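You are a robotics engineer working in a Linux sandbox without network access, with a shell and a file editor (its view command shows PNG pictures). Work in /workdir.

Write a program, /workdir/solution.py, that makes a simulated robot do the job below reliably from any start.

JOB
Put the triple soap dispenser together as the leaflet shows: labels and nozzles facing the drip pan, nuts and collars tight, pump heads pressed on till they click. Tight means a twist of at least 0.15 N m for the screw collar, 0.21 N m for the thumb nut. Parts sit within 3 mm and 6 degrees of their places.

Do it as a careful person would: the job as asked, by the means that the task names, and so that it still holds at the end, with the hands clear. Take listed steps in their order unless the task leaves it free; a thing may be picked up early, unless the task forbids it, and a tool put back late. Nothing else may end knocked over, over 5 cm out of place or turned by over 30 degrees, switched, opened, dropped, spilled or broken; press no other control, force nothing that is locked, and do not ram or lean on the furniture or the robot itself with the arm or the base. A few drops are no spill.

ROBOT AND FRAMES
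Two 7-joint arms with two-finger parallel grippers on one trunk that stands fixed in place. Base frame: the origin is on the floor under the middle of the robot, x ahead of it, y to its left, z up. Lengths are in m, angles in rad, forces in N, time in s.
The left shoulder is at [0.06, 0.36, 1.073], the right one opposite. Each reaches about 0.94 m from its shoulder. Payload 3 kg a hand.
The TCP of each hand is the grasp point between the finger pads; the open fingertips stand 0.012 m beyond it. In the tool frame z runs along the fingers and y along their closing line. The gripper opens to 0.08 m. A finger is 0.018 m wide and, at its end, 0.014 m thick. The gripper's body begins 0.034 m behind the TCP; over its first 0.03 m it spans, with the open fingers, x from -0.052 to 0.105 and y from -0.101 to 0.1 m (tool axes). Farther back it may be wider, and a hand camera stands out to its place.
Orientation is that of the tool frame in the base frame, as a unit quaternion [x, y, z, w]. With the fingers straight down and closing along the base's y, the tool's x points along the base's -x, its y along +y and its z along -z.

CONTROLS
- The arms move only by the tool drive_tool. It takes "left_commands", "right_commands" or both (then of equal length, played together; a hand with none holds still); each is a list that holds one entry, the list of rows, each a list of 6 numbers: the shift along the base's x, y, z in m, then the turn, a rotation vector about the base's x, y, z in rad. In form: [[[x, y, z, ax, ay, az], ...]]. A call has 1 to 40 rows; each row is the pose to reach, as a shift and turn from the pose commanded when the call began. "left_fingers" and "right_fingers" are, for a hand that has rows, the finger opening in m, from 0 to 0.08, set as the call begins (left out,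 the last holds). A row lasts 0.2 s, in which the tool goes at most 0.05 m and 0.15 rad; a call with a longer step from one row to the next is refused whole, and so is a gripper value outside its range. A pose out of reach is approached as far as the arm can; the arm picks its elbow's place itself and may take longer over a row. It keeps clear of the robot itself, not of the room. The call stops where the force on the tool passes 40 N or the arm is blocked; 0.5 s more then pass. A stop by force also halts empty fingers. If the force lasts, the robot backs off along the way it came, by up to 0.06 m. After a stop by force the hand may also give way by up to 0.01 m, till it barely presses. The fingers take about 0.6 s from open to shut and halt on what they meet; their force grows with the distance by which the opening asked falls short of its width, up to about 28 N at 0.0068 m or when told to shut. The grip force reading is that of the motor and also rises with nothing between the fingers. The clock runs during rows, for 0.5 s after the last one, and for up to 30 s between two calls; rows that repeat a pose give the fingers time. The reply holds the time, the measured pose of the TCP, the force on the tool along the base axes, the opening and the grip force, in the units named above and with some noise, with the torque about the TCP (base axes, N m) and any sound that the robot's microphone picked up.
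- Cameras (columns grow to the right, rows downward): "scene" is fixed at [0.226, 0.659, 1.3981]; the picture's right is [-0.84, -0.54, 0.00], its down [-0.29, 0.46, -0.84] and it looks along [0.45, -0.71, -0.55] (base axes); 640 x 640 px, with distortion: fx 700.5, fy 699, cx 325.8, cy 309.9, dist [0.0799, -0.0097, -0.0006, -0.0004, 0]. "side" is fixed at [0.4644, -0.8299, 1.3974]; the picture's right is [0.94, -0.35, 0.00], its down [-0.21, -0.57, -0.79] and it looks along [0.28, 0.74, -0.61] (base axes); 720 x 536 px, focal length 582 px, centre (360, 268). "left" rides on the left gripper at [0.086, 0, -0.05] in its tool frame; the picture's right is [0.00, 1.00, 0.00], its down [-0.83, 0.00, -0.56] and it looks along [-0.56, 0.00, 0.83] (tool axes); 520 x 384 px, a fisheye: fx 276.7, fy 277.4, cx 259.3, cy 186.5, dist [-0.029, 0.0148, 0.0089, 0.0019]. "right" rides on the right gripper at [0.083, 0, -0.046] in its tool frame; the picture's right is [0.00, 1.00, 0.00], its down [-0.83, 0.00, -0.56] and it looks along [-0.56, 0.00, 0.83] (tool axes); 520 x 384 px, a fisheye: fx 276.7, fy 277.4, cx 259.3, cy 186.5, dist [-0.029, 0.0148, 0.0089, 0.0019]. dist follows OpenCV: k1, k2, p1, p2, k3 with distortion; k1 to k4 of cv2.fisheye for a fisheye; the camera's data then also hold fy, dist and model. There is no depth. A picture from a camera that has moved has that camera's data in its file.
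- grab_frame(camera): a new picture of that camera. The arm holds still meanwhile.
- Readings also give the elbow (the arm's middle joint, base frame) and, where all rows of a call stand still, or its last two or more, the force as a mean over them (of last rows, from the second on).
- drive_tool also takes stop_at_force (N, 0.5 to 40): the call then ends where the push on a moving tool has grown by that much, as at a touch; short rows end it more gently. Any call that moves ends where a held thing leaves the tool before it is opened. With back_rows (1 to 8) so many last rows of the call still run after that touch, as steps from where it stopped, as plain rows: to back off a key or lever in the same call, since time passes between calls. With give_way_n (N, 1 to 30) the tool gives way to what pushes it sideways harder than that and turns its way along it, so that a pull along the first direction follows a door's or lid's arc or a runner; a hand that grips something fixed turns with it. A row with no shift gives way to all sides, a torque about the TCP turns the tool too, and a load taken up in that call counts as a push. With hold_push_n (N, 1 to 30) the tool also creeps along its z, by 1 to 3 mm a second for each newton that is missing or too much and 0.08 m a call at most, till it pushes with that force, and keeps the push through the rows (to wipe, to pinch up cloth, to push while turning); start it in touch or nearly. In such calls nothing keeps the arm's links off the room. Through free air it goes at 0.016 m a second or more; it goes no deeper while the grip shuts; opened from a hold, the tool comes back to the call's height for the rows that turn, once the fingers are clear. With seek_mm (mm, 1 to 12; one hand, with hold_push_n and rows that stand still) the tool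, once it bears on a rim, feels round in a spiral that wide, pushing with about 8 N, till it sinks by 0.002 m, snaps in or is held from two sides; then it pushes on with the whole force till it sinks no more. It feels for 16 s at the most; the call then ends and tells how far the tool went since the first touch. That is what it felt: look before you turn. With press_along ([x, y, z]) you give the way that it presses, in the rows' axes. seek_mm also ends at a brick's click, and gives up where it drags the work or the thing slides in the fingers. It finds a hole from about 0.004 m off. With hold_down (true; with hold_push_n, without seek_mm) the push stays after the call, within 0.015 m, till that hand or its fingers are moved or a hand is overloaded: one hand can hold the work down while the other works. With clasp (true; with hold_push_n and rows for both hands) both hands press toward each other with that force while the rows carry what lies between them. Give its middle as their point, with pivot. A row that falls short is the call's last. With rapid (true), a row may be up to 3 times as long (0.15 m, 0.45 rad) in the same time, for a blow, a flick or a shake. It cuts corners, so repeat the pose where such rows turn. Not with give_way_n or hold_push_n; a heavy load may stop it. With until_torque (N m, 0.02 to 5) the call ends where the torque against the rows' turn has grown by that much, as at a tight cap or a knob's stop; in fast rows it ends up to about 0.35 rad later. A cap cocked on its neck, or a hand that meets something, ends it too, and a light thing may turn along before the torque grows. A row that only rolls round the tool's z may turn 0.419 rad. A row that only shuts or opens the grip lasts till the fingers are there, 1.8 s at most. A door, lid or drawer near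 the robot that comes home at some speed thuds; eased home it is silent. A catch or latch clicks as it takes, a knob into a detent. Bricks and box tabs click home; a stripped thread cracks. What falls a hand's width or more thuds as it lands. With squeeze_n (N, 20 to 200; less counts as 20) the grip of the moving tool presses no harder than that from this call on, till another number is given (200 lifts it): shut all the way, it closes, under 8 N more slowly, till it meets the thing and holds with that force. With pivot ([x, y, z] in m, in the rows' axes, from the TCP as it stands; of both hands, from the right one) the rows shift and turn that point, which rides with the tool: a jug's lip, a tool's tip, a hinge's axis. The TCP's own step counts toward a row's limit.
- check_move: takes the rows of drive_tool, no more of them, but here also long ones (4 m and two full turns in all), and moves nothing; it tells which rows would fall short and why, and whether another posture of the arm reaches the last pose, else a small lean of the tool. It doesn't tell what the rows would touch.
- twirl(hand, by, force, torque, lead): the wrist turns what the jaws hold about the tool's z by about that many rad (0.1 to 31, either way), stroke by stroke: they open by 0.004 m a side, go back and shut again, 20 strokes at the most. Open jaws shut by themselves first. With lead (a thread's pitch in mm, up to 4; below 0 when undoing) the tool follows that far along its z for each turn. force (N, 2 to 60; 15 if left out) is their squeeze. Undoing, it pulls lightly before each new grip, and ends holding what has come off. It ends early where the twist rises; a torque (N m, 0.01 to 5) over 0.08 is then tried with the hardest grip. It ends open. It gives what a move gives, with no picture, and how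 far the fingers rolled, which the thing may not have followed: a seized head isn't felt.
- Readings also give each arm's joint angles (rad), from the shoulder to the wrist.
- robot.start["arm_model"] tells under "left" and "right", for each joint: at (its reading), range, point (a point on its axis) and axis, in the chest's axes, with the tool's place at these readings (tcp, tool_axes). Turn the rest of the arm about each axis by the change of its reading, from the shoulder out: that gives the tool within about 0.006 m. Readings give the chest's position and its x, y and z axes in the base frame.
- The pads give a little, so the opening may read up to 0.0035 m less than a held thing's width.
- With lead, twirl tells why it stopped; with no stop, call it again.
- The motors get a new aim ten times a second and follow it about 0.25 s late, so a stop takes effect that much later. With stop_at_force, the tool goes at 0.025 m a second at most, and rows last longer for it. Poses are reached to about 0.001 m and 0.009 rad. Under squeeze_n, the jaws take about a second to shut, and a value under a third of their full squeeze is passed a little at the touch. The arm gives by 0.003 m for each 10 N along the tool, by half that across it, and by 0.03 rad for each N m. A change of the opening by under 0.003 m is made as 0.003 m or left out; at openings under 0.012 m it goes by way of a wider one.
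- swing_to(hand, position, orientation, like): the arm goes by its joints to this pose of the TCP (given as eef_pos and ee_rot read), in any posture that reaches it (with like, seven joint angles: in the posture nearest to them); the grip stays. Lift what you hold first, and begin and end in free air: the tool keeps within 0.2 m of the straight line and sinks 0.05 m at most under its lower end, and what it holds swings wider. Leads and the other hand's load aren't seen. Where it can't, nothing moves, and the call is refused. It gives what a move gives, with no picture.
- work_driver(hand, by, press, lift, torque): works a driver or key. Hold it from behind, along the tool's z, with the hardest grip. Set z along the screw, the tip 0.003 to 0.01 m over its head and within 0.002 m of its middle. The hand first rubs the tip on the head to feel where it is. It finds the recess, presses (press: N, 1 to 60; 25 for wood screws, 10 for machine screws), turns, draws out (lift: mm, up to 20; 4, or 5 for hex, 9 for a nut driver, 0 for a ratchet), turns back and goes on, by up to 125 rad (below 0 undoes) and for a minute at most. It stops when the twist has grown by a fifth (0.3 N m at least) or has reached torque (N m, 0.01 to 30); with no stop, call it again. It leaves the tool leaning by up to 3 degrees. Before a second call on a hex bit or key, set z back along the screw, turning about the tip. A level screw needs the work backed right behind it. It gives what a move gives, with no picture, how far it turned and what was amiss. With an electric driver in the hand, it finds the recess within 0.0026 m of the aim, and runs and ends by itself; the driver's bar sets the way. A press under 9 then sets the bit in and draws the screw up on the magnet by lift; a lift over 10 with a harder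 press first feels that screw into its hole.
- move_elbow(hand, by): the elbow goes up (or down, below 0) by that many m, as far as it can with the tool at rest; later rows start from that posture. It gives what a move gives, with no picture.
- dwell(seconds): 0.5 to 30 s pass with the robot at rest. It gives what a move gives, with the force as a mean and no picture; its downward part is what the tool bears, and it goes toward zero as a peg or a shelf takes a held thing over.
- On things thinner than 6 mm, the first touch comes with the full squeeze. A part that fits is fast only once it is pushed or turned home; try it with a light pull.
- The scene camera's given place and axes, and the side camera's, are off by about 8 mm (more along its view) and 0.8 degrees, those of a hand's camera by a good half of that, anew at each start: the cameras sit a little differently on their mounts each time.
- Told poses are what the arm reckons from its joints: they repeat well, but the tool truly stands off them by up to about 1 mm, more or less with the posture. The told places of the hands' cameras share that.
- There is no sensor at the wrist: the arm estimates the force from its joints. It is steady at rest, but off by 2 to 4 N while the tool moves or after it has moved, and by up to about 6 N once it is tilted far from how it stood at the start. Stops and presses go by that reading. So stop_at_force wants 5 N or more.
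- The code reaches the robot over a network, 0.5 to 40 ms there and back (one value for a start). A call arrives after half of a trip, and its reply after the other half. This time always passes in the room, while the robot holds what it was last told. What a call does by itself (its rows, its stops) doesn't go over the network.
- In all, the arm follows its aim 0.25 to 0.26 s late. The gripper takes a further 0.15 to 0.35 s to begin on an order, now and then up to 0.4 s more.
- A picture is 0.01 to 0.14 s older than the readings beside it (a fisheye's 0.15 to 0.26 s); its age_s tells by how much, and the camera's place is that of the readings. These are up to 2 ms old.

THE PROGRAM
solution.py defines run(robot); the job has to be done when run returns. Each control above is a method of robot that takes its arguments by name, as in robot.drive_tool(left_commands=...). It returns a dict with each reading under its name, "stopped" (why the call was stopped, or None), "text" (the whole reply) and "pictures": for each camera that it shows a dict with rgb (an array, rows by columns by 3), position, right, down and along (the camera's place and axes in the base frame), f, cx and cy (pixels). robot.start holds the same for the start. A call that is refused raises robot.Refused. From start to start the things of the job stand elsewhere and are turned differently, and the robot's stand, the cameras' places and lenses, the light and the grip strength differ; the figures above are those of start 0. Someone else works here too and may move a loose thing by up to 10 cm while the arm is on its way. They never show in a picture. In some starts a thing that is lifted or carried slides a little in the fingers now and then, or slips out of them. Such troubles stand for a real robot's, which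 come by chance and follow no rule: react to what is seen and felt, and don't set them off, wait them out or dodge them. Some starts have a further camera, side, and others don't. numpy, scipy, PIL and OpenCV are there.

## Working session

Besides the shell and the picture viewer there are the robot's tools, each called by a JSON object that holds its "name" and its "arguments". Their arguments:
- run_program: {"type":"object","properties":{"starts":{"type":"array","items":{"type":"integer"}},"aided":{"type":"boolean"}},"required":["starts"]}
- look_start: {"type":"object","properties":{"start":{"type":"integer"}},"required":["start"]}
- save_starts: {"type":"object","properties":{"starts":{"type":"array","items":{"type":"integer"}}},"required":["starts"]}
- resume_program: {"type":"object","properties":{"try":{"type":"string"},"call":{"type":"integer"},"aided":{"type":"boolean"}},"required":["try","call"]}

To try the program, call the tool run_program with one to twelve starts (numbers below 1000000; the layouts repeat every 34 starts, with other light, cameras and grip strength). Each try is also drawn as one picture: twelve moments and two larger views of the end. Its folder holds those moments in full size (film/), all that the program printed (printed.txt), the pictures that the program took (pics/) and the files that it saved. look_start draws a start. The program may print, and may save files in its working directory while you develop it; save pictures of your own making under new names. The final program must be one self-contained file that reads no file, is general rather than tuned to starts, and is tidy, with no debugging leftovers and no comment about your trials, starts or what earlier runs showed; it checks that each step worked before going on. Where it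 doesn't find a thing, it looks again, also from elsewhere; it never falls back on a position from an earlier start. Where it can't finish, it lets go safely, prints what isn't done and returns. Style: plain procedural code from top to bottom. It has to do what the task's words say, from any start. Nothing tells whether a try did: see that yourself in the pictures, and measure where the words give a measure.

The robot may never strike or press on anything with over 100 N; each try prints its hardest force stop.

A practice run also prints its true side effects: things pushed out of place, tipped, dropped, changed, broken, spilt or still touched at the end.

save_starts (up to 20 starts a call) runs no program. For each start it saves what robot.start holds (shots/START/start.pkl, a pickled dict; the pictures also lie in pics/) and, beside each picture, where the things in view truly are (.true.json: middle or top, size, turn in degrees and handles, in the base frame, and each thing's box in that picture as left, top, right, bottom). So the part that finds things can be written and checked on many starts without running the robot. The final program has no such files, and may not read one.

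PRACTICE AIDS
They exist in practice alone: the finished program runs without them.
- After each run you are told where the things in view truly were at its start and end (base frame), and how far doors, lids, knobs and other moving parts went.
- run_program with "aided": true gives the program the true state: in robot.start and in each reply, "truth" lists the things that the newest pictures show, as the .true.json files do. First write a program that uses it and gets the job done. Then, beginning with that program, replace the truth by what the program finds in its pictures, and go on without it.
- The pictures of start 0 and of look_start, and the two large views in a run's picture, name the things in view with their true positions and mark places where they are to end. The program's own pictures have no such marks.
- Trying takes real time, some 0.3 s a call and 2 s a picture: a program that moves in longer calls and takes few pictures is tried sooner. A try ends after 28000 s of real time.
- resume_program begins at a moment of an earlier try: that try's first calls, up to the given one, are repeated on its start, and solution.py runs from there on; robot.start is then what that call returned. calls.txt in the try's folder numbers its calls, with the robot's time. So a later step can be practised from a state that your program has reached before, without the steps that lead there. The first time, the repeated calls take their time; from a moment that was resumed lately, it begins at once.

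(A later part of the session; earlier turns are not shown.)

```bash
cd /workdir && cat src/c_shapes.py src/d_camera.py
```

```text
# ---------------------------------------------------------------- shapes
# A solid is [centre x, y, z, half size x, y, z, round]; round ones are cylinders along z.
# A shape's 'solids' hide and collide; its 'outline' holds the edges that show well in a picture.

def box(x, y, z):
    ranges = np.array([r if np.ndim(r) else (-r, r) for r in (x, y, z)], float)
    return [*ranges.mean(1), *(np.ptp(ranges, axis=1) / 2), 0]


def cylinder(radius, z, x=0.0, y=0.0):
    return [x, y, np.mean(z), radius, radius, np.ptp(z) / 2, 1]


def top_of(solid):
    return [*solid[:2], solid[2] + solid[5], *solid[3:5], 0, solid[6]]


def ring(radius, z, y=0.0):
    return cylinder(radius, (z, z), y=y)


def shape(outlined, plain=(), marks=()):
    return dict(outline=np.array([*outlined, *marks]), solids=np.array([*outlined, *plain]))


TABLE_HEIGHT = 0.74
MAT_THICKNESS = 0.009
POCKETS = {'shampoo': 0.07, 'conditioner': 0.0, 'body wash': -0.07}
POSTS = (-0.13, 0.13)
HOLDERS = {'pump': [(x, -0.223, 0.104) for x in (-0.111, -0.045, 0.021)], 'bar': [(0.083, 0, 0.012)], 'grate': [(-0.16, -0.114, 0.01)]}
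PEGS = [(x, -0.29) for x in (-0.115, -0.025, 0.065)] + [(x, -0.35) for x in (-0.045, 0.045)]
MAT = box((-0.2045, 0.1135), 0.379, (-MAT_THICKNESS, 0))
TABLE = box((-0.245, 0.4), 0.6, (-0.04, -MAT_THICKNESS))
LEAFLET = [box((0.138 + 0.575 * z, 0.4), 0.225, (z, z + 0.03)) for z in np.arange(-0.01, 0.26, 0.03)]
CLOTHS = [box((0.16, 0.4), 0.55, (-MAT_THICKNESS, 0.025)), box((0.2, 0.4), 0.55, (0.025, 0.08))]
PLATE = box((-0.095, 0.035), 0.15, (0, 0.0115))
BLOCK = box(0.031, 0.105, (0.0135, 0.034))
SUPPORTS = [*[box((-0.179, -0.139), (y - 0.0035, y + 0.0035), (0, 0.01)) for y in (-0.169, -0.059)],
            *[box((0.058, 0.108), (y - 0.0035, y + 0.0035), (0, 0.012)) for y in (-0.1, 0.1)]]
RACK = box((-0.146, 0.055), (-0.241, -0.205), (0.097, 0.1045))
PAN = box(0.0248, 0.0952, (0, 0.0177))
GRATE = box(0.0198, 0.0902, (0, 0.0105))
TAB = box(0.0026, 0.012, (0.01, 0.028))
BAR = box(0.0222, 0.1452, (0, 0.0061))

# The base's frame lies under its middle pocket, with x away from the drip pan; the mat's lies where the base is set out.
# A part's frame lies under its middle, with the label or nozzle toward -x.
SHAPES = {
    'base': shape([BLOCK, *[cylinder(0.006, (0.0125, 0.105), y=y) for y in POSTS],
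                   *[cylinder(0.0035, (0.105, 0.1257), y=y) for y in POSTS]], [PLATE], [top_of(PLATE)]),
    'mat': shape([RACK], [*SUPPORTS, *[cylinder(0.0035, (0, 0.008), x, y) for x, y in PEGS],
                          *[box((x, x + 0.01), (-0.241, -0.205), (0, 0.097)) for x in (-0.146, 0.045)]], [top_of(MAT)]),
    'table': shape([], [MAT, TABLE]),
    'backdrop': shape([], [*CLOTHS, *LEAFLET]),
    'pan': shape([PAN], marks=[box(0.0222, 0.0926, (0.0177, 0.0177))]),
    'grate': shape([], [GRATE, TAB], [top_of(GRATE), top_of(TAB), *[box(0.0162, (y - 0.003, y + 0.003), (0.0105, 0.0105)) for y in (-0.055, 0.055)],
                                      box(0.0163, 0.0847, (0.0105, 0.0105))]),
    'flask': shape([box(0.0234, 0.0234, (0, 0.0912)), cylinder(0.0128, (0.093, 0.1163))], marks=[ring(0.0091, 0.116)]),
    'bar': shape([], [BAR], [top_of(BAR), *[ring(0.0139, 0.0061, y) for y in POCKETS.values()], *[ring(0.0038, 0.0061, y) for y in POSTS]]),
    'nut': shape([cylinder(0.0139, (0.007, 0.0175))], [cylinder(0.008, (0, 0.007))], [ring(0.0041, 0.0172), ring(0.008, 0.0001)]),
    'pump': shape([cylinder(0.0074, (-0.027, 0)), cylinder(0.0127, (0, 0.003)), cylinder(0.0069, (0.003, 0.0185)),
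                   cylinder(0.0038, (0.0185, 0.03)), cylinder(0.0022, (-0.1, -0.037))], [cylinder(0.005, (-0.037, -0.027))]),
    'collar': shape([cylinder(0.0179, (0, 0.017))], marks=[ring(0.007, 0.0175), ring(0.0145, 0.0001)]),
    'head': shape([cylinder(0.01, (0, 0.016)), cylinder(0.012, (0.0163, 0.0195)), box((-0.0517, -0.012), 0.0042, (0.014, 0.0195))],
                  [cylinder(0.0025, (0.01, 0.014), x=-0.047)]),
}
SHAPES['base on mat'] = {key: np.vstack([SHAPES['base'][key], SHAPES['mat'][key]]) for key in ('outline', 'solids')}


def finger_solids(width):
    return np.array([box(x, sorted((side * (width / 2 + inner), side * (width / 2 + outer))), z)
                     for side in (1, -1) for x, inner, outer, z in
                     ((0.009, 0, 0.0145, (-0.008, 0.012)), (0.01, 0.002, 0.021, (-0.02, -0.008)),
                      (0.011, 0.006, 0.028, (-0.034, -0.02)))])


FINGERTIP = 0.0125
CAMERA = np.array([0.085, 0, -0.048])
HAND_SOLIDS = np.array([box(0.021, 0.101, (-0.06, -0.034)), box(0.032, 0.101, (-0.112, -0.06)),
                        box((-0.053, -0.02), 0.015, (-0.087, -0.042)), box((0.02, 0.112), 0.014, (-0.085, -0.045)),
                        cylinder(0.046, (-0.25, -0.112))])


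def distance_to(solids, points):
    """Distance of each point from the nearest solid, below zero inside."""
    offset = abs(points[:, None] - solids[:, :3])
    is_round = solids[:, 6] > 0
    offset[:, is_round, 0] = np.hypot(offset[:, is_round, 0], offset[:, is_round, 1])
    offset[:, is_round, 1] = 0
    beyond = offset - solids[:, 3:6]
    return (np.linalg.norm(np.maximum(beyond, 0), axis=2) + np.minimum(beyond.max(2), 0)).min(1)


def hidden_by(solids, points, eye):
    """Tells for each point whether a solid lies between it and the eye."""
    start = points[:, None] - solids[:, :3]
    ray = (eye - points)[:, None] + 1e-9
    half = solids[:, 3:6] - 0.0004
    a, b = (-half - start) / ray, (half - start) / ray
    near, far = np.minimum(a, b).max(2), np.maximum(a, b).min(2)
    flat = np.sum(ray[..., :2] ** 2, axis=2)
    middle = -np.sum(start[..., :2] * ray[..., :2], axis=2) / flat
    chord = middle ** 2 - (np.sum(start[..., :2] ** 2, axis=2) - half[:, 0] ** 2) / flat
    reach = np.where(solids[:, 6] > 0, np.sign(chord) * np.sqrt(abs(chord)), np.inf)
    return (np.maximum(np.maximum(near, middle - reach), 0) < np.minimum(np.minimum(far, middle + reach), 1)).any(1)


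def line_samples(a, b, spacing):
    length = np.linalg.norm(b - a)
    count = int(np.clip(length / spacing, 1, 24))
    return np.c_[a + (b - a) * (np.arange(count)[:, None] + 0.5) / count, np.tile((b - a) / length, (count, 1))]


def ring_samples(x, y, z, radius, spacing):
    angles = np.linspace(0, 2 * np.pi, int(max(8, 2 * np.pi * radius / spacing)), endpoint=False)
    cos, sin = np.cos(angles), np.sin(angles)
    return np.c_[x + radius * cos, y + radius * sin, z + 0 * cos, -sin, cos, 0 * cos]


def edge_samples(kind, eye, spacing):
    """Points and tangents on the edges of a shape as seen from the eye, all in its own frame."""
    samples = []
    for solid in SHAPES[kind]['outline']:
        centre, half = solid[:3], solid[3:6]
        if solid[6] and not half[2]:
            samples.append(ring_samples(*centre, half[0], spacing))
        elif solid[6]:
            samples += [ring_samples(*centre[:2], centre[2] + end * half[2], half[0], spacing) for end in (1, -1)]
            toward = eye[:2] - centre[:2]
            for side in (1, -1):
                angle = np.arctan2(toward[1], toward[0]) + side * np.arccos(min(1, half[0] / np.linalg.norm(toward)))
                rim = centre + half[0] * np.array([np.cos(angle), np.sin(angle), 0])
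                samples.append(line_samples(rim - half * UP, rim + half * UP, spacing))
        else:
            for axis, first, second in itertools.product(range(3), (1, -1), (1, -1)):
                a, b = (np.roll((end, first, second), axis) for end in (-0.92, 0.92))
                if half[2] or a[2] == 1:
                    samples.append(line_samples(centre + half * a, centre + half * b, spacing))
    return np.vstack(samples)


def surface_points(solids, spacing):
    """Points all over the outside of the solids."""
    parts = []
    for solid in solids:
        axes = [np.linspace(-1, 1, 1 + int(np.ceil(2 * half / spacing))) for half in solid[3:6]]
        points = np.stack(np.meshgrid(*axes), axis=-1).reshape(-1, 3)
        points = points[abs(points).max(1) == 1]
        if solid[6]:
            points[:, :2] = unit(points[:, :2]) * abs(points[:, :2]).max(1, keepdims=True)
        parts.append(solid[:3] + points * solid[3:6])
    points = np.vstack(parts)
    return points[distance_to(solids, points) > -1e-4]


SKIN = {kind: surface_points(SHAPES[kind]['solids'], 0.004) for kind in ('pan', 'grate', 'flask', 'bar', 'nut', 'pump', 'collar', 'head')}


def middle(thing):
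    return apply(thing['pose'], SHAPES[thing['kind']]['solids'][0, :3])


def known_parts(but=None):
    return [part for part in state['parts'] if not part['lost'] and (but is None or part['number'] != but['number'])]


def scenery(but=None):
    """What can hide a part from the cameras."""
    return [state['mat'], state['base'], *known_parts(but)]


def obstacles(but=None):
    return [dict(state['mat'], kind='table'), dict(state['mat'], kind='backdrop'), *scenery(but)]


def parts_named(name):
    return [part for part in state['parts'] if part['name'] == name]

# ---------------------------------------------------------------- cameras

# How far a hand's camera may sit off its told place, along and about its own axes.
MOUNT_SPREAD = np.array([0.005, 0.005, 0.008, 0.01, 0.01, 0.01])


def make_view(hand, picture, tool, width):
    u, _, v = np.linalg.svd(np.column_stack([picture['right'], picture['down'], picture['along']]))
    return dict(hand=hand, tool=tool, width=width, told=pose(picture['position'], u @ v), rgb=np.asarray(picture['rgb']),
                focal=np.array([picture['f'], picture['fy']]), centre=np.array([picture['cx'], picture['cy']]),
                lens=np.r_[picture['dist'][::-1], 1.0],
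                smooth=cv2.GaussianBlur(np.sqrt(np.asarray(picture['rgb'], np.float32) + 10), (0, 0), 0.7))


def camera_pose(view, mount=None):
    return nudged(view['told'], state['mount'][view['hand']] if mount is None else mount)


def project(view, points, mount=None):
    camera = camera_pose(view, mount)
    local = (points - camera[:3, 3]) @ camera[:3, :3]
    radius = np.hypot(local[..., 0], local[..., 1]) + 1e-12
    angle = np.arctan2(radius, local[..., 2])
    return view['centre'] + view['focal'] * local[..., :2] * (angle * np.polyval(view['lens'], angle ** 2) / radius)[..., None]


def sight_lines(view, pixels, mount=None):
    flat = (pixels - view['centre']) / view['focal']
    angle = radius = np.linalg.norm(flat, axis=1) + 1e-12
    for _ in range(8):
        angle = radius / np.polyval(view['lens'], angle ** 2)
    return np.c_[flat * (np.sin(angle) / radius)[:, None], np.cos(angle)] @ camera_pose(view, mount)[:3, :3].T


def sample(image, pixels, how=cv2.INTER_LINEAR):
    """The image's values at an array of pixels with two leading axes."""
    pixels = pixels.astype(np.float32)
    return cv2.remap(image, pixels[..., 0], pixels[..., 1], how)


def in_frame(view, pixels):
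    height, width = view['rgb'].shape[:2]
    u, v = pixels[..., 0], pixels[..., 1]
    return (u > 6) & (u < width - 7) & (v > 6) & (v < 0.88 * height) & (np.hypot(u - width / 2, v - height / 2) < 0.57 * width)


def visible(view, points, things):
    """Tells for each point whether it is in the picture and not behind the fingers or one of the things."""
    eye = camera_pose(view)[:3, 3]
    seen = in_frame(view, project(view, points))
    fingers = finger_solids(view['width']) + [0, 0, 0, 0.002, 0.0015, 0.002, 0]
    for solids, place in [(fingers, view['tool'])] + [(SHAPES[t['kind']]['solids'], t['pose']) for t in things]:
        inverse = np.linalg.inv(place)
        seen[seen] = ~hidden_by(solids, apply(inverse, points[seen]), apply(inverse, eye))
    return seen


def calibrate_by_features(views):
    """How the camera sits on its mount, from features that several of its pictures share."""
    sift = cv2.SIFT_create(1200, contrastThreshold=0.02)
    features = []
    for view in views:
        grey = cv2.resize(cv2.cvtColor(view['rgb'], cv2.COLOR_RGB2GRAY), None, fx=2, fy=2, interpolation=cv2.INTER_CUBIC)
        points, descriptors = sift.detectAndCompute(grey, None)
        features.append(((np.array([p.pt for p in points]) + 0.25) / 2 - 0.5, descriptors))
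    pairs = []
    for i, j in itertools.combinations(range(len(views)), 2):
        matches = [m for m, other in cv2.BFMatcher().knnMatch(features[i][1], features[j][1], k=2)
                   if m.distance < 0.65 * other.distance]
        a, b = features[i][0][[m.queryIdx for m in matches]], features[j][0][[m.trainIdx for m in matches]]
        moved = np.linalg.norm(a - b, axis=1) > 3
        if moved.sum() > 3:
            pairs.append((views[i], views[j], a[moved], b[moved]))

    def misfit(mount):
        errors = [mount / MOUNT_SPREAD]
        for one, other, a, b in pairs:
            baseline = camera_pose(other, mount)[:3, 3] - camera_pose(one, mount)[:3, 3]
            first, second = sight_lines(one, a, mount), sight_lines(other, b, mount)
            normals = np.cross(baseline, first), np.cross(baseline, second)
            errors.append(one['focal'][0] * np.sum(first * normals[1], axis=1) / np.linalg.norm(np.hstack(normals), axis=1))
        return np.concatenate(errors)

    mount = np.zeros(6)
    for scale in (3, 1, 0.4):
        mount = least_squares(misfit, mount, loss='cauchy', f_scale=scale, x_scale=0.001).x
    return mount


# ---------------------------------------------------------------- fitting shapes to edges

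def visible_edges(view, thing, others):
    """Points on the thing's edges that the picture should show: in its own frame, as pixels, and their normals."""
    place, eye = thing['pose'], camera_pose(view)[:3, 3]
    spacing = max(0.002, 0.018 * np.linalg.norm(eye - place[:3, 3]))
    samples = edge_samples(thing['kind'], apply(np.linalg.inv(place), eye), spacing)
    samples = samples[visible(view, apply(place, samples[:, :3]), [thing, *others])]
    pixels = project(view, apply(place, samples[:, :3]))
    tangent = unit(project(view, apply(place, samples[:, :3] + 1e-4 * samples[:, 3:])) - pixels)
    return samples[:, :3], pixels, tangent[:, ::-1] * (-1, 1)


def edge_field(view):
    """Each pixel's edge as a vector at twice the angle of its normal, up to 1 long on the edge's crest."""
    if 'field' not in view:
        across, down = (cv2.Sobel(view['smooth'], -1, *order, scale=0.125) for order in ((1, 0), (0, 1)))
        field = np.stack([np.sum(across ** 2 - down ** 2, axis=2), np.sum(2 * across * down, axis=2)], axis=-1)
        view['field'] = field / (cv2.dilate(np.linalg.norm(field, axis=2), np.ones((5, 5)))[..., None] + 0.1)
    return view['field']


def doubled(normals):
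    return np.c_[normals[:, 0] ** 2 - normals[:, 1] ** 2, 2 * normals[:, 0] * normals[:, 1]]


def edge_evidence(thing, views, others):
    """How strongly the pictures show edges that run along the thing's own: about 0.55 where it is, 0.1 by chance."""
    edges = [(view, *visible_edges(view, thing, others)[1:]) for view in views]
    total = sum(np.sum(sample(edge_field(view), pixels[None]) * doubled(normals)) for view, pixels, normals in edges if len(pixels))
    return total / max(25, sum(len(pixels) for _, pixels, _ in edges))


def align(thing, views, others, spread, frame):
    """Tries many steps within the spread and returns the one that lays the thing's edges best on the pictures'."""
    edges = [visible_edges(view, thing, others) for view in views]
    count = max(25, sum(len(points) for points, _, _ in edges))
    steps = np.zeros((30, 6))
    for blur, shrink in ((3, 1.2), (2, 0.5), (1.3, 0.25), (0.8, 0.12), (0.5, 0.06)):
        tried = np.repeat(np.vstack([steps, np.zeros((4, 6))]), 30, axis=0)
        steps = np.vstack([steps, tried + shrink * spread * state['random'].normal(size=tried.shape)])
        scores = -0.006 * np.sum((steps / spread) ** 2, axis=1)
        for view, (points, _, normals) in zip(views, edges):
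            if len(points):
                local = apply(np.linalg.inv(frame) @ thing['pose'], points)
                moved = local @ Rotation.from_rotvec(-steps[:, 3:]).as_matrix() + steps[:, None, :3]
                field = sample(cv2.GaussianBlur(edge_field(view), (0, 0), blur), project(view, apply(frame, moved)))
                scores += np.hypot(1, blur) * np.sum(field * doubled(normals), axis=(1, 2)) / count
        steps = steps[np.argsort(-scores)[:30]]
    return steps[0]


def match_edges(view, thing, others, reach):
    """Looks across each visible model edge for the picture's edge.

    Returns the model points, the pixels found, the edges' normals and how many points were tried."""
    points, pixels, normal = visible_edges(view, thing, others)
    if not len(points):
        return points, pixels, normal, 0
    tangent = normal[:, ::-1] * (1, -1)
    offsets = np.arange(-reach - 1, reach + 1.01, 0.25)
    across = pixels[:, None] + offsets[:, None] * normal[:, None]
    profile = sum(sample(view['smooth'], across + side * tangent[:, None], cv2.INTER_CUBIC) for side in (-1.2, 0, 1.2)) / 3
    slope = np.linalg.norm(profile[:, 4:] - profile[:, :-4], axis=2)
    before, here, after = slope[:, :-2], slope[:, 1:-1], slope[:, 2:]
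    offsets = offsets[3:-3]
    merit = np.sqrt(here) * np.exp(-0.5 * (offsets / reach) ** 2) * ((here >= before) & (here >= after) & (here > 0.3))
    best = np.arange(len(merit)), merit.argmax(1)
    found = merit[best] > 0
    fine = 0.125 * (before[best] - after[best]) / np.minimum(before[best] - 2 * here[best] + after[best], -1e-6)
    targets = pixels + (offsets[best[1]] + fine)[:, None] * normal
    return points[found], targets[found], normal[found], len(points)


def fit(thing, views, others, spread, reaches=None, frame=None, with_mount=False):
    """Moves a thing so that its edges lie on those in the pictures. Returns the share of edges that agree.

    The spread tells how far it may be off along and about the axes of the frame (the base's, if none is given)."""
    anchor = thing['pose']
    if frame is None:
        frame = pose(middle(thing))
    offset = np.linalg.inv(frame) @ anchor
    mount = state['mount'][views[0]['hand']]
    spread = np.r_[spread, MOUNT_SPREAD / 4] if with_mount else np.array(spread)
    step = np.zeros(len(spread))
    if reaches is None:
        step, reaches = align(thing, views, others, spread, frame), (2, 1.5, 1.5)
        thing['pose'] = nudged(frame, step) @ offset
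    for reach in reaches:
        matches = [match_edges(view, thing, others, reach) for view in views]

        def misfit(values):
            place = nudged(frame, values[:6]) @ offset
            return np.concatenate([
                np.sum((project(view, apply(place, points), mount + values[6:] if with_mount else None) - targets) * normals, axis=1)
                for view, (points, targets, normals, _) in zip(views, matches)])

        errors = misfit(step)
        slopes = np.column_stack([(misfit(step + 1e-5 * e) - errors) / 1e-5 for e in np.eye(len(step))])
        change = np.zeros(len(step))
        for scale in (reach, reach / 2, reach / 3, reach / 3):
            weights = 1 / (1 + ((errors + slopes @ change) / scale) ** 2) * min(1, 60 / max(1, len(errors)))
            change = -np.linalg.solve(slopes.T * weights @ slopes + np.diag(spread ** -2.0),
                                      slopes.T * weights @ errors + step / spread ** 2)
        step += change
        thing['pose'] = nudged(frame, step[:6]) @ offset
        if with_mount:
            state['mount'][views[0]['hand']] = mount + step[6:]
    return np.sum(abs(misfit(step)) < 0.7) / max(25, sum(match[3] for match in matches))


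def refit(thing, views, others, spread, frame=None):
    """Fits a thing close to where it is thought to be, or farther off if the pictures clearly agree better there."""
    far = dict(thing)
    share = fit(thing, views, others, 0.4 * np.array(spread), (2.5, 2, 1.5), frame)
    far_share = fit(far, views, others, spread, None, frame)
    if far_share > share + 0.08:
        thing['pose'], share = far['pose'], far_share
    return share
```

```bash
cd /workdir && cat src/e_find.py; cat off.py; cat t63.py; cat t10.py; cat pall.sh
```

```text
# ---------------------------------------------------------------- finding things

# Colours as log(red / green) and log(blue / green), counted from the mat's.
TINTS = {'mat': (0, 0), 'wood': (0.37, -0.31), 'grey': (0.21, -0.04), 'cloth': (0.95, 0.05),
         'shampoo': (0.66, -0.63), 'conditioner': (0.45, 0.04), 'body wash': (-0.22, -0.44)}
# How bright the grey parts are, as the log of their ratio to the mat.
TONES = {'pan': (0, 9), 'pump': (-0.1, 9), 'grate': (-9, 0.35), 'nut': (-9, 0.15), 'head': (-9, 0.15)}
CELL = 0.002
CELLS = np.stack(np.meshgrid(np.arange(0.5, 0.96, CELL), np.arange(-0.8, 0.8, CELL), [0.0], indexing='ij'), axis=-1)[:, :, 0]

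# The ways a part can rest, as turns about its x and y in degrees, and the turn about the vertical after which it repeats.
RESTS = {'flask': [(0, 0, 90), (0, 90, 360)], 'pan': [(0, 0, 180)], 'grate': [(0, 0, 180)], 'bar': [(0, 0, 180)],
         'collar': [(0, 0, 1)], 'nut': [(0, 0, 1)], 'head': [(0, 0, 360)], 'pump': [(0, 84, 360)]}
# The further ways in which it can rest after a fall.
TUMBLES = {'collar': [(0, 90, 360), (180, 0, 1)], 'nut': [(0, 90, 360), (180, 0, 1)], 'head': [(85, -8, 360), (-85, -8, 360), (180, 0, 360)]}
# How high above the mat a falling part may be caught: on the base's plate, on the pan or the block, on the rack or the bar.
LEDGES = (0.0115, 0.031, 0.107)


def rest_rotation(rest):
    return Rotation.from_euler('xy', rest[:2], degrees=True).as_matrix()


def tints_of(colours, hand):
    logs = np.log((colours + np.float32(8)) / (state['mat colour'][hand] + 8))
    return logs[..., ::2] - logs[..., 1:2], logs[..., 1]


def learn_mat_colour(view):
    """The mat is the bluest large area on the table."""
    pixels = project(view, CELLS[30:180:3, 200:600:3] + TABLE_HEIGHT * UP)
    colours = sample(view['rgb'], pixels)[in_frame(view, pixels)] + 1.0
    blueness = np.log(colours[:, 2] / colours[:, 0])
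    state['mat colour'][view['hand']] = np.median(colours[abs(blueness - np.percentile(blueness, 80)) < 0.08], axis=0)


def likeness(view, thing):
    """An image that tells how well each pixel's colour suits the thing."""
    if 'classes' not in view:
        tints, view['tones'] = tints_of(cv2.GaussianBlur(view['rgb'], (0, 0), 0.8), view['hand'])
        nearest = np.argmin([np.sum((tints - np.float32(tint)) ** 2, axis=2) for tint in TINTS.values()], axis=0)
        view['classes'] = {name: nearest == i for i, name in enumerate(TINTS)}
    grey, tones = view['classes']['grey'], view['tones']
    if thing['kind'] == 'flask':
        return np.float32(view['classes'][thing['name']] + 0.7 * grey)
    in_own_shadow = view['tool'][2, 3] < TABLE_HEIGHT + 0.15
    low, high = (-9, 9) if in_own_shadow else TONES.get(thing['kind'], (-9, 9))
    return np.float32((grey | (tones < -1.2)) & (tones > low) & (tones < high))


def uncovered(view, things, above=0.0):
    """An image that is 1 where the picture shows neither the fingers nor one of the things that reach above that height."""
    image = np.ones(view['rgb'].shape[:2], np.uint8)
    fingers = finger_solids(view['width']) + [0, 0, 0, 0.003, 0.003, 0.003, 0]
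    camera = camera_pose(view)
    for solids, place in [(fingers, view['tool'])] + [(SHAPES[t['kind']]['solids'], t['pose']) for t in things]:
        for solid in solids:
            points = apply(place, surface_points(solid[None], max(solid[3:6]) / 2))
            points = points[unit(points - camera[:3, 3]) @ camera[:3, 2] > 0.2]
            if len(points) and points[:, 2].max() > above:
                cv2.fillConvexPoly(image, cv2.convexHull(np.int32(project(view, points).round())), 0)
    return cv2.erode(image, np.ones((3, 3)))


def ground_height(points, ceiling=0.013):
    """The height of the highest flat top under each point, leaving out those more than the ceiling above the mat."""
    mat = state['mat']['pose']
    heights = np.full(points.shape[:-1], -MAT_THICKNESS)
    grounds = [(thing['pose'], SHAPES[thing['kind']]['solids']) for thing in scenery() if thing.get('mounted', True)]
    for place, solids in [(mat, [MAT]), *grounds]:
        local = apply(np.linalg.inv(place), points)
        for solid in solids:
            top = place[2, 3] + solid[2] + solid[5] - mat[2, 3]
            if top < ceiling and not solid[6]:
                heights[(abs(local[..., :2] - solid[:2]) < solid[3:5]).all(-1) & (heights < top)] = top
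    return mat[2, 3] + heights


def skin_and_ground(part):
    """Points all over a part and the height of what is below each."""
    skin = apply(part['pose'], SKIN[part['kind']])
    return skin, ground_height(skin, max(0.013, middle(part)[2] - state['mat']['pose'][2, 3]))


TIPPINGS = Rotation.from_rotvec([(x, y, 0) for x in range(-20, 21) for y in range(-20, 21) if np.hypot(x, y) < 21], degrees=True).as_matrix()


def turned_about(place, centre, rotation):
    return pose(centre, rotation) @ shifted(place, -centre)


def set_down(part):
    """The pose in which the part comes to rest on the ground below it, tipping a little if it must."""
    centre = middle(part)
    skin, ground = skin_and_ground(part)
    heights = np.max(ground - TIPPINGS[:, 2] @ (skin - centre).T, axis=1)
    best = np.argmin(heights + 0.004 * np.arccos(TIPPINGS[:, 2, 2]) ** 2)
    return shifted(turned_about(part['pose'], centre, TIPPINGS[best]), (heights[best] - centre[2]) * UP)


def occupancy(thing, views, masks, points):
    """For each point of a level grid, how far the pictures agree that the thing's colour is there."""
    total, weight = np.zeros(points.shape[:2]), np.zeros(points.shape[:2])
    for view, mask in zip(views, masks):
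        pixels = project(view, points)
        distance = np.linalg.norm(points - camera_pose(view)[:3, 3], axis=2)
        counts = in_frame(view, pixels) * sample(mask, pixels, cv2.INTER_NEAREST) * (distance < 0.55) / distance ** 2
        total += counts * sample(likeness(view, thing), pixels)
        weight += counts
    return np.float32(((total + 0.5) / (weight + 1)) ** 2)


def best_matches(occupied, solids, rotation, height, yaws, allowed=True):
    """Where the cut through the solids at that height suits the occupied cells best: score, cell and rotation."""
    size = int((np.max(np.linalg.norm(abs(solids[:, :3]) + solids[:, 3:6], axis=1)) + 0.012) / CELL)
    steps = np.arange(-size, size + 1) * CELL
    plane = np.stack(np.meshgrid(steps, steps, [height], indexing='ij'), axis=-1).reshape(-1, 3)
    scores = []
    for yaw in yaws:
        depth = distance_to(solids, plane @ turn(UP, yaw) @ rotation).reshape(len(steps), -1)
        inside = depth < 0.0005
        around = cv2.dilate(np.uint8(inside), cv2.getStructuringElement(cv2.MORPH_ELLIPSE, (9, 9))) & ~inside
        scores.append(cv2.filter2D(occupied, -1, np.float32(inside / inside.sum() - around / around.sum())))
    best = np.where(allowed, np.max(scores, axis=0), -1)
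    peaks = np.argwhere(best == cv2.dilate(best, np.ones((9, 9))))
    peaks = sorted(map(tuple, peaks), key=lambda cell: -best[cell])[:3]
    return [(best[cell], cell, turn(UP, yaws[np.argmax([score[cell] for score in scores])]) @ rotation) for cell in peaks]


def find_base(views, kind):
    """Looks for the base all over the table. Returns the share of its edges that agree, and the base."""
    base = dict(kind=kind)
    occupied = occupancy(base, views, [uncovered(view, []) for view in views], CELLS + (TABLE_HEIGHT + 0.02) * UP)
    found = []
    for _, cell, rotation in best_matches(occupied, np.array([PLATE]), np.eye(3), 0.01, np.radians(range(-21, 22, 3))):
        place = pose(CELLS[cell] + (TABLE_HEIGHT + MAT_THICKNESS) * UP, rotation)
        trial = dict(base, pose=place)
        share = fit(trial, views, [], (0.01, 0.01, 0.01, 0.002, 0.002, 0.05), (8, 6, 4, 3, 2, 1.5))
        found.append((share, trial))
    return max(found, key=lambda entry: entry[0])


def best_views(thing, views, others, count=4):
    """The pictures that show most of the thing from close by."""
    skin = apply(thing['pose'], SKIN[thing['kind']][::7])
    worth = [np.mean(visible(view, skin, others)) ** 2 / np.linalg.norm(camera_pose(view)[:3, 3] - middle(thing)) for view in views]
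    return [views[i] for i in np.argsort(worth)[::-1][:count] if worth[i] >= 0.2 * max(worth)]


def coloured_share(thing, views, others):
    """How much of what the pictures should show of the thing has its colour."""
    skin = apply(thing['pose'], SKIN[thing['kind']])
    values = [sample(likeness(view, thing), project(view, skin)[None])[0, visible(view, skin, others)] for view in views]
    return np.sum(np.concatenate(values)) / max(1, sum(map(len, values)))


def rate(part, views, others):
    """Scores a pose by the part's edges and colour in the pictures."""
    part['score'] = edge_evidence(part, views, others) * min(1, coloured_share(part, views, others) / 0.6)


def score_of(part):
    return part['score']


def colour_around(part, views):
    """How much of what is right around the part in the pictures has its colour."""
    around = []
    for view in views:
        free = uncovered(view, [part])
        around.append(likeness(view, part)[free & cv2.dilate(uncovered(view, []) - free, np.ones((11, 11))) > 0])
    return np.sum(np.concatenate(around)) / max(1, sum(map(len, around)))


def loneliness(part, views):
    """A factor on the score: a blob all by itself is likely the part, a patch of a larger one is not."""
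    return max(0.5, 1.6 - 1.5 * colour_around(part, views))


def guess_poses(part, views, others, ledge):
    """Rough poses in which the part may rest on the table or the mat, or on a ledge that high above the mat."""
    kind, mat = part['kind'], state['mat']['pose']
    local = apply(np.linalg.inv(mat), CELLS)
    on_table = (abs(local[..., 1]) < 0.57) & (local[..., 0] > -0.255) & (local[..., 0] < 0.15)
    cells, ground = CELLS, ground_height(CELLS, ledge + 0.005)
    allowed = room_around((CELLS + ground[..., None] * UP).reshape(-1, 3), [dict(state['mat'], kind='backdrop')]).reshape(ground.shape) > 0.006
    if ledge:
        near = abs(local[0, :, 1]) < 0.33
        allowed &= cv2.dilate(np.uint8(ground > mat[2, 3] + ledge - 0.005), np.ones((15, 15))) > 0
        cells, on_table, allowed, ground = CELLS[:, near], on_table[:, near], allowed[:, near], np.array(mat[2, 3] + ledge)
    masks = [uncovered(view, others, ledge and ground + 0.006) for view in views]
    guesses = []
    for rest in RESTS[kind] + TUMBLES.get(kind, []) * part['fallen']:
        rotation = rest_rotation(rest)
        heights = SKIN[kind] @ rotation[2]
        cut = np.clip(np.percentile(heights, 40 if kind == 'pump' else 70), heights.min() + 0.004, heights.min() + 0.03)
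        levels = (0.01, 0.7 * np.ptp(heights)) if kind == 'flask' else (cut - heights.min(),)
        occupied = on_table * np.min([occupancy(part, views, masks, cells + (ground + level)[..., None] * UP) for level in levels], axis=0)
        yaws = np.radians(range(0, rest[2], 4 if kind in ('bar', 'pan', 'grate', 'pump') else 10))
        guesses += [(score, pose(cells[cell] + (ledge and ground - heights.min()) * UP, turned))
                    for score, cell, turned in best_matches(occupied, SHAPES[kind]['solids'], rotation, cut, yaws, allowed)]
    if kind == 'pump':
        guesses += [(score, turned_about(place, place[:3, 3], turn(UP, np.pi))) for score, place in guesses]
    best = max(score for score, _ in guesses)
    return [place for score, place in guesses if score >= best - 0.4 * abs(best)]


def search(part, views, others, ledge=0):
    """Looks for a part that rests on the ground or on a ledge. Returns it in the pose that scores best."""
    trials = []
    for place, reaches in itertools.product(guess_poses(part, views, others, ledge), [(5, 4, 3), None] if ledge else [(5, 4, 3)]):
        trial = dict(part, pose=set_down(dict(part, pose=place)))
        chosen = best_views(trial, views, others)
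        if not ledge:
            slide_onto_colour(trial, chosen, others)
        settle(trial, chosen, others, reaches)
        trials.append(trial)
    polished = []
    for trial in sorted(trials, key=score_of, reverse=True)[:3 if ledge else 4]:
        trial = polish(trial, views, others)
        chosen = best_views(trial, views, others)
        if ledge:
            contrast = coloured_share(trial, chosen, others) - colour_around(trial, chosen)
            trial['score'] *= np.clip(contrast / 0.4, 0, 1.4 if len(chosen) > 1 else 0.7)
        elif part['fallen']:
            trial['score'] *= loneliness(trial, chosen)
        polished.append(trial)
        if trial['score'] > (0.8 if part['fallen'] and not ledge else 0.33):
            break
    return max(polished, key=score_of)


def slide_onto_colour(part, views, others):
    """Shifts and turns a part over the ground until the pictures show its colour all over it."""
    centre = middle(part)
    skin = apply(part['pose'], state['random'].choice(SKIN[part['kind']], 200))
    seen = [skin[visible(view, skin, others)] - centre for view in views]
    images = [cv2.GaussianBlur(likeness(view, part), (0, 0), 1.5) for view in views]
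    best, spread = np.zeros(3), np.array([0.01, 0.01, 0.028 / np.max(np.linalg.norm((skin - centre)[:, :2], axis=1))])
    for shrink in (1, 0.6, 0.3, 0.15):
        steps = best + shrink * spread * np.vstack([np.zeros(3), state['random'].uniform(-1, 1, (400, 3))])
        turns = Rotation.from_rotvec(-steps[:, 2:] * UP).as_matrix()
        scores = sum(sample(image, project(view, points @ turns + centre + (steps * (1, 1, 0))[:, None])).sum(1)
                     for view, image, points in zip(views, images, seen) if len(points))
        best = steps[np.argmax(scores)]
    part['pose'] = shifted(turned_about(part['pose'], centre, turn(UP, best[2])), best * (1, 1, 0))
    part['pose'] = set_down(part)


def levelling(rotation):
    """The turn that sets the most upright of the rotation's axes exactly upright, and its angle."""
    axis = rotation[:, np.argmax(abs(rotation[2]))]
    error = np.cross(axis, np.sign(axis[2]) * UP)
    angle = np.arcsin(np.linalg.norm(error))
    return turn(unit(error), angle), angle


def settle(part, views, others, reaches):
    """Fits a resting part's pose from a rough one and scores it by its edges, its colour and its height."""
    tilt = 0.02 if part['kind'] in ('pan', 'nut', 'collar') else 0.07
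    fit(part, views, others, (0.005, 0.005, 0.003, tilt, tilt, 0.15), reaches)
    level, angle = levelling(part['pose'][:3, :3])
    if angle < 0.07:
        part['pose'], tilt = turned_about(part['pose'], middle(part), level), 0.001
    fit(part, views, others, (0.002, 0.002, 0.002, tilt, tilt, 0.1), (2, 1.5))
    skin, ground = skin_and_ground(part)
    off_ground = max(0, abs(np.min(skin[:, 2] - ground)) - 0.005)
    buried = max(0, -room_around(skin, [thing for thing in others if thing.get('mounted')]).min() - 0.004)
    rate(part, views, others)
    part['score'] /= 1 + ((off_ground + buried) / 0.004) ** 2


def polish(part, views, others):
    """Fits the part again from poses near its own and returns the best fit."""
    views = best_views(part, views, others)
    settle(part, views, others, (3,))
    radius = np.max(np.linalg.norm((apply(part['pose'], SKIN[part['kind']]) - middle(part))[:, :2], axis=1))
    for attempt in range(24):
        if part['score'] > (0.5 if attempt < 6 else 0.38):
            break
        step = state['random'].normal(size=6) * (0.003, 0.003, 0.002, 0.12, 0.12, 0.013 / radius)
        trial = dict(part, pose=shifted(turned_about(part['pose'], middle(part), turn(step[3:], 1)), step[:3]))
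        if attempt % 2 == 0 or attempt < 6 and part['kind'] == 'pan':
            trial['pose'] = set_down(trial)
        settle(trial, views, others, None if attempt % 3 == 1 else (5, 4, 3))
        if trial['score'] > part['score'] + 0.015:
            part = trial
    return part


def read_label(flask, views):
    """Turns the flask's frame so that its label lies toward -x, as far as the faces seen so far tell."""
    patches = np.array([[(-0.0242, y, z) for y in np.linspace(-0.013, 0.013, 9) for z in np.linspace(*span, 4)]
                        for span in ((0.036, 0.062), (0.072, 0.077))])
    faces, sureness = flask['faces'], flask['sureness']
    for face, view in itertools.product(range(4), views):
        place = flask['pose'] @ pose(rotation=turn(UP, face * np.pi / 2))
        points = apply(place, patches)
        toward = camera_pose(view)[:3, 3] - points[0].mean(0)
        facing = unit(toward) @ -place[:3, 0]
        worth = facing / max(0.15, np.linalg.norm(toward))
        seen = visible(view, points.reshape(-1, 3), scenery(flask)).reshape(2, -1)
        if facing > 0.2 and seen.mean(1).min() > 0.5 and worth > sureness[face]:
            likeness(view, flask)
            tones, grey = (sample(np.float32(image), project(view, points)) for image in (view['tones'], view['classes']['grey']))
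            faces[face] = tones[0, seen[0]].mean() - tones[1, seen[1]].mean() + 0.3 * grey[0, seen[0]].mean()
            sureness[face] = worth
    best = int(np.argmax(faces))
    flask.update(pose=flask['pose'] @ pose(rotation=turn(UP, best * np.pi / 2)), faces=np.roll(faces, -best), sureness=np.roll(sureness, -best))


def forget_label(flask):
    flask.update(faces=np.full(4, 0.45), sureness=np.zeros(4))


def label_is_known(flask):
    return flask['faces'][0] > 0.45 or np.count_nonzero(flask['sureness']) == 3
import os; os.path.exists('/workdir/v/o.png') and os.remove('/workdir/v/o.png')
import glob,json,os,pickle,time,sys
src=''.join(open(f).read() for f in sorted(glob.glob('/workdir/src/[a-y]_*.py')))
exec(compile(src,'src','exec'))
np.set_printoptions(suppress=True,linewidth=200,precision=4)
CAM={'left':np.array([.086,0,-.05]),'right':np.array([.083,0,-.046])}
RC=np.array([[0,1,0],[-.829,0,-.559],[-.559,0,.829]]).T
def loadview(f,width=.08):
    p=json.load(open(f[:-4]+'.json')); p['rgb']=cv2.imread(f)[:,:,::-1].copy(); h=f[:-4].split('_')[-1]
    v=make_view(h,p,None,width); R=v['told'][:3,:3]@RC.T; v['tool']=pose(v['told'][:3,3]-R@CAM[h],R); v['name']=f
    return v
def survey(s):
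    return {h:[loadview(f) for f in sorted(glob.glob(f'runs/014_start{s}/pics/*{h}.png'))[1:]] for h in HANDS}
STARTS=[0,2,3,4,11,14,16,19,24,25,28,32]
def truth(s):
    T={}
    for f in glob.glob(f'shots/{s%34}/pics/*.true.json'):
        for t in json.load(open(f))['things']: T[(t['name'],tuple(t['centre']))]=t
    return list(T.values())
def y0of(s): return [t for t in truth(s) if t['name']=='lock bar'][0]['centre'][1]
def draw(view,things,others=(),sc=3,crop=None,found=False):
    a=cv2.resize(view['rgb'][:,:,::-1],None,fx=sc,fy=sc,interpolation=cv2.INTER_CUBIC); allp=[]
    for t in things:
        eye=camera_pose(view)[:3,3]; sp=max(.001,.008*np.linalg.norm(eye-t['pose'][:3,3]))
        S=edge_samples(t['kind'],apply(np.linalg.inv(t['pose']),eye),sp); P=apply(t['pose'],S[:,:3]); P=P[visible(view,P,[*things,*others])]
        uv=(project(view,P)+.5)*sc-.5; allp.append(uv)
        for q in uv: cv2.circle(a,(int(round(q[0])),int(round(q[1]))),1 if sc>2 else 0,(0,0,255),-1)
    if crop:
        c=allp[0].mean(0) if len(allp[0]) else (0,0); a=cv2.getRectSubPix(a,(crop,crop),(float(round(c[0])),float(round(c[1]))))
    return a
state['mount']={h:np.zeros(6) for h in HANDS}
from mont import mont
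KIND={'flask':'flask','pump':'pump','bar':'bar','pan':'pan','grate':'grate','collar':'collar','head':'head','nut':'nut'}
MID={'flask':(0,0,.058),'pump':(0,0,-.035),'bar':(0,0,.003),'pan':(0,0,.009),'grate':(0,0,.014),'collar':(0,0,.0085),'head':(-.02,0,.01),'nut':(0,0,.0085)}
def true_thing(t,dy=np.zeros(3)):
    k=t['name'].split()[-1]; R=turn(UP,np.radians(t['yaw']+90))
    return dict(kind=k,name=t['name'].replace(' flask','') if k=='flask' else k,pose=pose(np.array(t['centre'])-R@MID[k]+dy,R),tilt=t['tilt'])
def setup(s):
    C=pickle.load(open('v/cal2.pkl','rb'))
    for h in HANDS: state['mount'][h]=C[s,h][1]
    return {h:dict(kind='station',pose=C[s,h][2]) for h in HANDS}
def runviews(run):
    V=pickle.load(open(f'runs/{run}/views.pkl','rb')); out={}
    F=sorted((f for f in glob.glob(f"runs/{run}/pics/*.png") if not os.path.basename(f).startswith('000_')),key=lambda f:int(os.path.basename(f).split('_')[0]))
    if len(F)!=len(V): print('pics',len(F),'views',len(V))
    for e,f in zip(V,F): out[e['n']]=(f,e)
    return out
def at(run,n):
    """loads the state and the view of call n"""
    f,e=runviews(run)[n]; v={k:x for k,x in e['view'].items() if k not in('classes','tones')}
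    v['rgb']=cv2.imread(f)[:,:,::-1].copy(); v['smooth']=cv2.GaussianBlur(np.sqrt(np.asarray(v['rgb'],np.float32)+10),(0,0),.7)
    state.update(pickle.loads(e['state'])); return v,e['truth']
def note(*a): print(*a)
def against_truth(p): return ''
_at=at
def at(run,n):
    r=_at(run,n); state.setdefault('leeway',1.0); [(p.setdefault('haunts',[]),p.setdefault('fallen',False)) for p in state['parts']]; state.setdefault('tangled',False)
    if 'station' in state:
        st=state.pop('station'); state['mat']=dict(kind='mat',pose=st['pose']); state['base']=dict(kind='base',pose=st['pose'].copy())
        for p in state['parts']: p['mounted']=p['done']=p['seat'] is not None
    return r
from off import *
def case(run,ns):
    vs=[at(run,n)[0] for n in ns]; v,T=at(run,ns[-1])
    return vs,T
out=[]
for run,ns,y in (('036_start142',(851,856,861),0),('036_start142',(870,875,880),0),('032_start102',None,None)):
    R=runviews(run)
    if ns is None:
        print([l[:100] for l in open(f'runs/{run}/log.txt') if ('head' in l and ('MISHAP' in l or 'PLAN' in l))][:4], [n for n in R if 640<n<760]); continue
    ns=[min(R,key=lambda k:abs(k-n)) for n in ns]; vs,T=case(run,ns)
    head=[p for p in parts_named('head') if p['lost']][0]
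    pump=min(parts_named('pump'),key=lambda p:np.linalg.norm(p['pose'][:2,3]-head['pose'][:2,3]))
    top=apply(pump['pose'],np.array([0,0,.03])); res=[]; t0=time.time()
    for tilt,roll,yaw in itertools.product((25,50),(-25,0,25),(-20,0,20)):
        Rm=Rotation.from_euler('xyz',(roll,-tilt,yaw),degrees=True).as_matrix()
        tr=try_at(dict(head,fallen=False),pose(top-Rm@(0,0,.004),Rm),vs); res.append((tr['score'],(tilt,roll,yaw),tr))
    res.sort(key=lambda r:-r[0]); print(run,ns,'%.0fs'%(time.time()-t0))
    for s,k,tr in res[:4]:
        print('  %.2f'%s,k,Rotation.from_matrix(tr['pose'][:3,:3]).as_euler('xyz',degrees=True).round(),(1000*(np.linalg.inv(tr['pose'])@np.r_[top,1])[:3]).round(1),coloured_share(tr,vs,scenery()))
    tr=res[0][2]
    for v in vs:
        c=project(v,top); a=draw(v,[tr],scenery(),sc=3); out.append(cv2.getRectSubPix(a,(360,360),(float(round(c[0]*3)),float(round(c[1]*3)))))
cv2.imwrite('v/o.png',np.vstack([np.hstack(out[i:i+3]) for i in range(0,len(out),3)]))
from off import *
state['setbacks']=[]; state['leeway']=1.0
def world_from_truth(s,rng,jog):
    y0=y0of(s); S=pose((.765,y0,.749)); state['mat']=dict(kind='mat',pose=S); state['base']=dict(kind='base',pose=S); P=[]; state['parts']=[]
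    for t in truth(s):
        k=t['name'].split()[-1]; th=true_thing(t); 
        if k=='pump': continue
        if k=='flask' and t['tilt']>45:
            R=turn(UP,np.radians(t['yaw']+rng.choice([0,180])))@turn((0,1,0),np.pi/2)@turn(UP,rng.integers(4)*np.pi/2); th['pose']=pose(np.array(t['centre'])-R@MID[k],R)
        if t['tilt'] and k!='head': th['pose']=set_down(th)
        P.append(th)
    for p in HOLDERS['pump']: P.append(dict(kind='pump',name='pump',pose=S@pose(p)))
    state['parts']=P
    for i,p in enumerate(P): p.update(number=i,fallen=False,haunts=[],lost=False,mounted=False,done=False)
    while sum(p['kind']=='nut' for p in P)<2:
        n=dict(kind='nut',name='nut',number=len(P),lost=False,mounted=False,done=False,pose=S@pose((rng.uniform(-.14,.07),rng.uniform(-.365,-.27),0)))
        if room_around(apply(n['pose'],SKIN['nut']),scenery()).min()>.008: P.append(n)
    for p in P:
        if p['kind'] in ('head','nut','collar','flask') and rng.random()<jog:
            for _ in range(50):
                a=rng.uniform(0,7); q=dict(p,pose=shifted(turned_about(p['pose'],middle(p),turn(UP,rng.normal()*.3)),rng.uniform(.03,.1)*np.array([np.cos(a),np.sin(a),0])))
                sk=apply(q['pose'],SKIN[q['kind']]); L=apply(np.linalg.inv(S),middle(q))
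                if np.ptp(ground_height(sk))==0 and room_around(sk,scenery(p)).min()>.012 and -.19<L[0]<.1 and not -.265<L[1]<-.18: p['pose']=set_down(q); break
def desc(p):
    l=lambda T: int(round(np.degrees(np.arccos(min(1,-T[2,2])))))
    return f"{p['hand'][0]}{l(p['pick']['tool'])}>{l(p['place']['tool'])}{'s' if p['goal']['spare'] else ''}:{p['cost']:.1f}"
def do(name,support,offset):
    o=[]; t0=time.time()
    for k in range(7):
        C=[p for p in state['parts'] if p['name']==name and not p['done']]
        plans=[]
        for c in C:
            p=plan_move(c,goals_at(c['kind'],support,np.array(offset)))
            if p: plans.append(p)
            if p and p['cost']<.6: break
        if not plans:
            plans=[p for p in map(plan_clearing,C) if p][:1]; o.append('CLEAR')
        if not plans or k==6:
            L=np.linalg.inv(state['mat']['pose'])@C[0]['pose']
            print(name[:4],*o,'FAIL!!!',L[:2,3].round(3),int(np.degrees(np.arctan2(L[1,0],L[0,0]))),end=' | '); C[0].update(done=True,mounted=True,pose=goals_at(C[0]['kind'],support,np.array(offset))[0]['pose']); return C[0]
        p=min(plans,key=lambda p:p['cost']); o.append(desc(p)); p['part']['pose']=p['goal']['pose']
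        if not p['goal']['spare']: break
    p["part"].update(done=True,mounted=True); print(name[:4],*o,f'({time.time()-t0:.0f}s)' if time.time()-t0>3 else '',end='| '); return p['part']
if __name__=='__main__':
  for s in map(int,sys.argv[1:]):
    world_from_truth(s,np.random.default_rng(s),.4*(s>33)); S=state['base']; print('\n==',s,y0of(s))
    pan=do('pan',S,(-.062,0,.012)); do('grate',pan,(0,0,.004))
    bar=[p for p in state['parts'] if p['kind']=='bar'][0]
    p=plan_parking(bar); print('park',desc(p) if p else 'FAIL!!!',end=' | '); bar['pose']=p['goal']['pose']
    F=[do(n,S,(0,y,.012)) for n,y in list(POCKETS.items())[::-1]]
    do('bar',S,(0,0,.104))
    for y in POSTS: do('nut',S,(0,y,.1135))
    P=[do('pump',f,(0,0,.116)) for f in F[::-1]]
    for f in F: do('collar',f,(0,0,.1095))
    for p in P: do('head',p,(0,0,.024))
a=${1:-0}; export OMP_NUM_THREADS=1 OPENBLAS_NUM_THREADS=1
(python t10.py $(seq $a $((a+16))) > v/p1.txt &  python t10.py $(seq $((a+17)) $((a+33))) > v/p2.txt; wait); cat v/p1.txt v/p2.txt | python -c "
import sys,re
for l in sys.stdin:
    if l.startswith('=='): h=l.strip()
    elif l.strip():
        x=' | '.join(p.strip() for p in l.split('|') if 'FAIL' in p or 'CLEAR' in p or re.search(r'(4\d|5\d)>|>(4\d|5\d)|\(\d\d\d',p))
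        if x: print(h,x)
"
```

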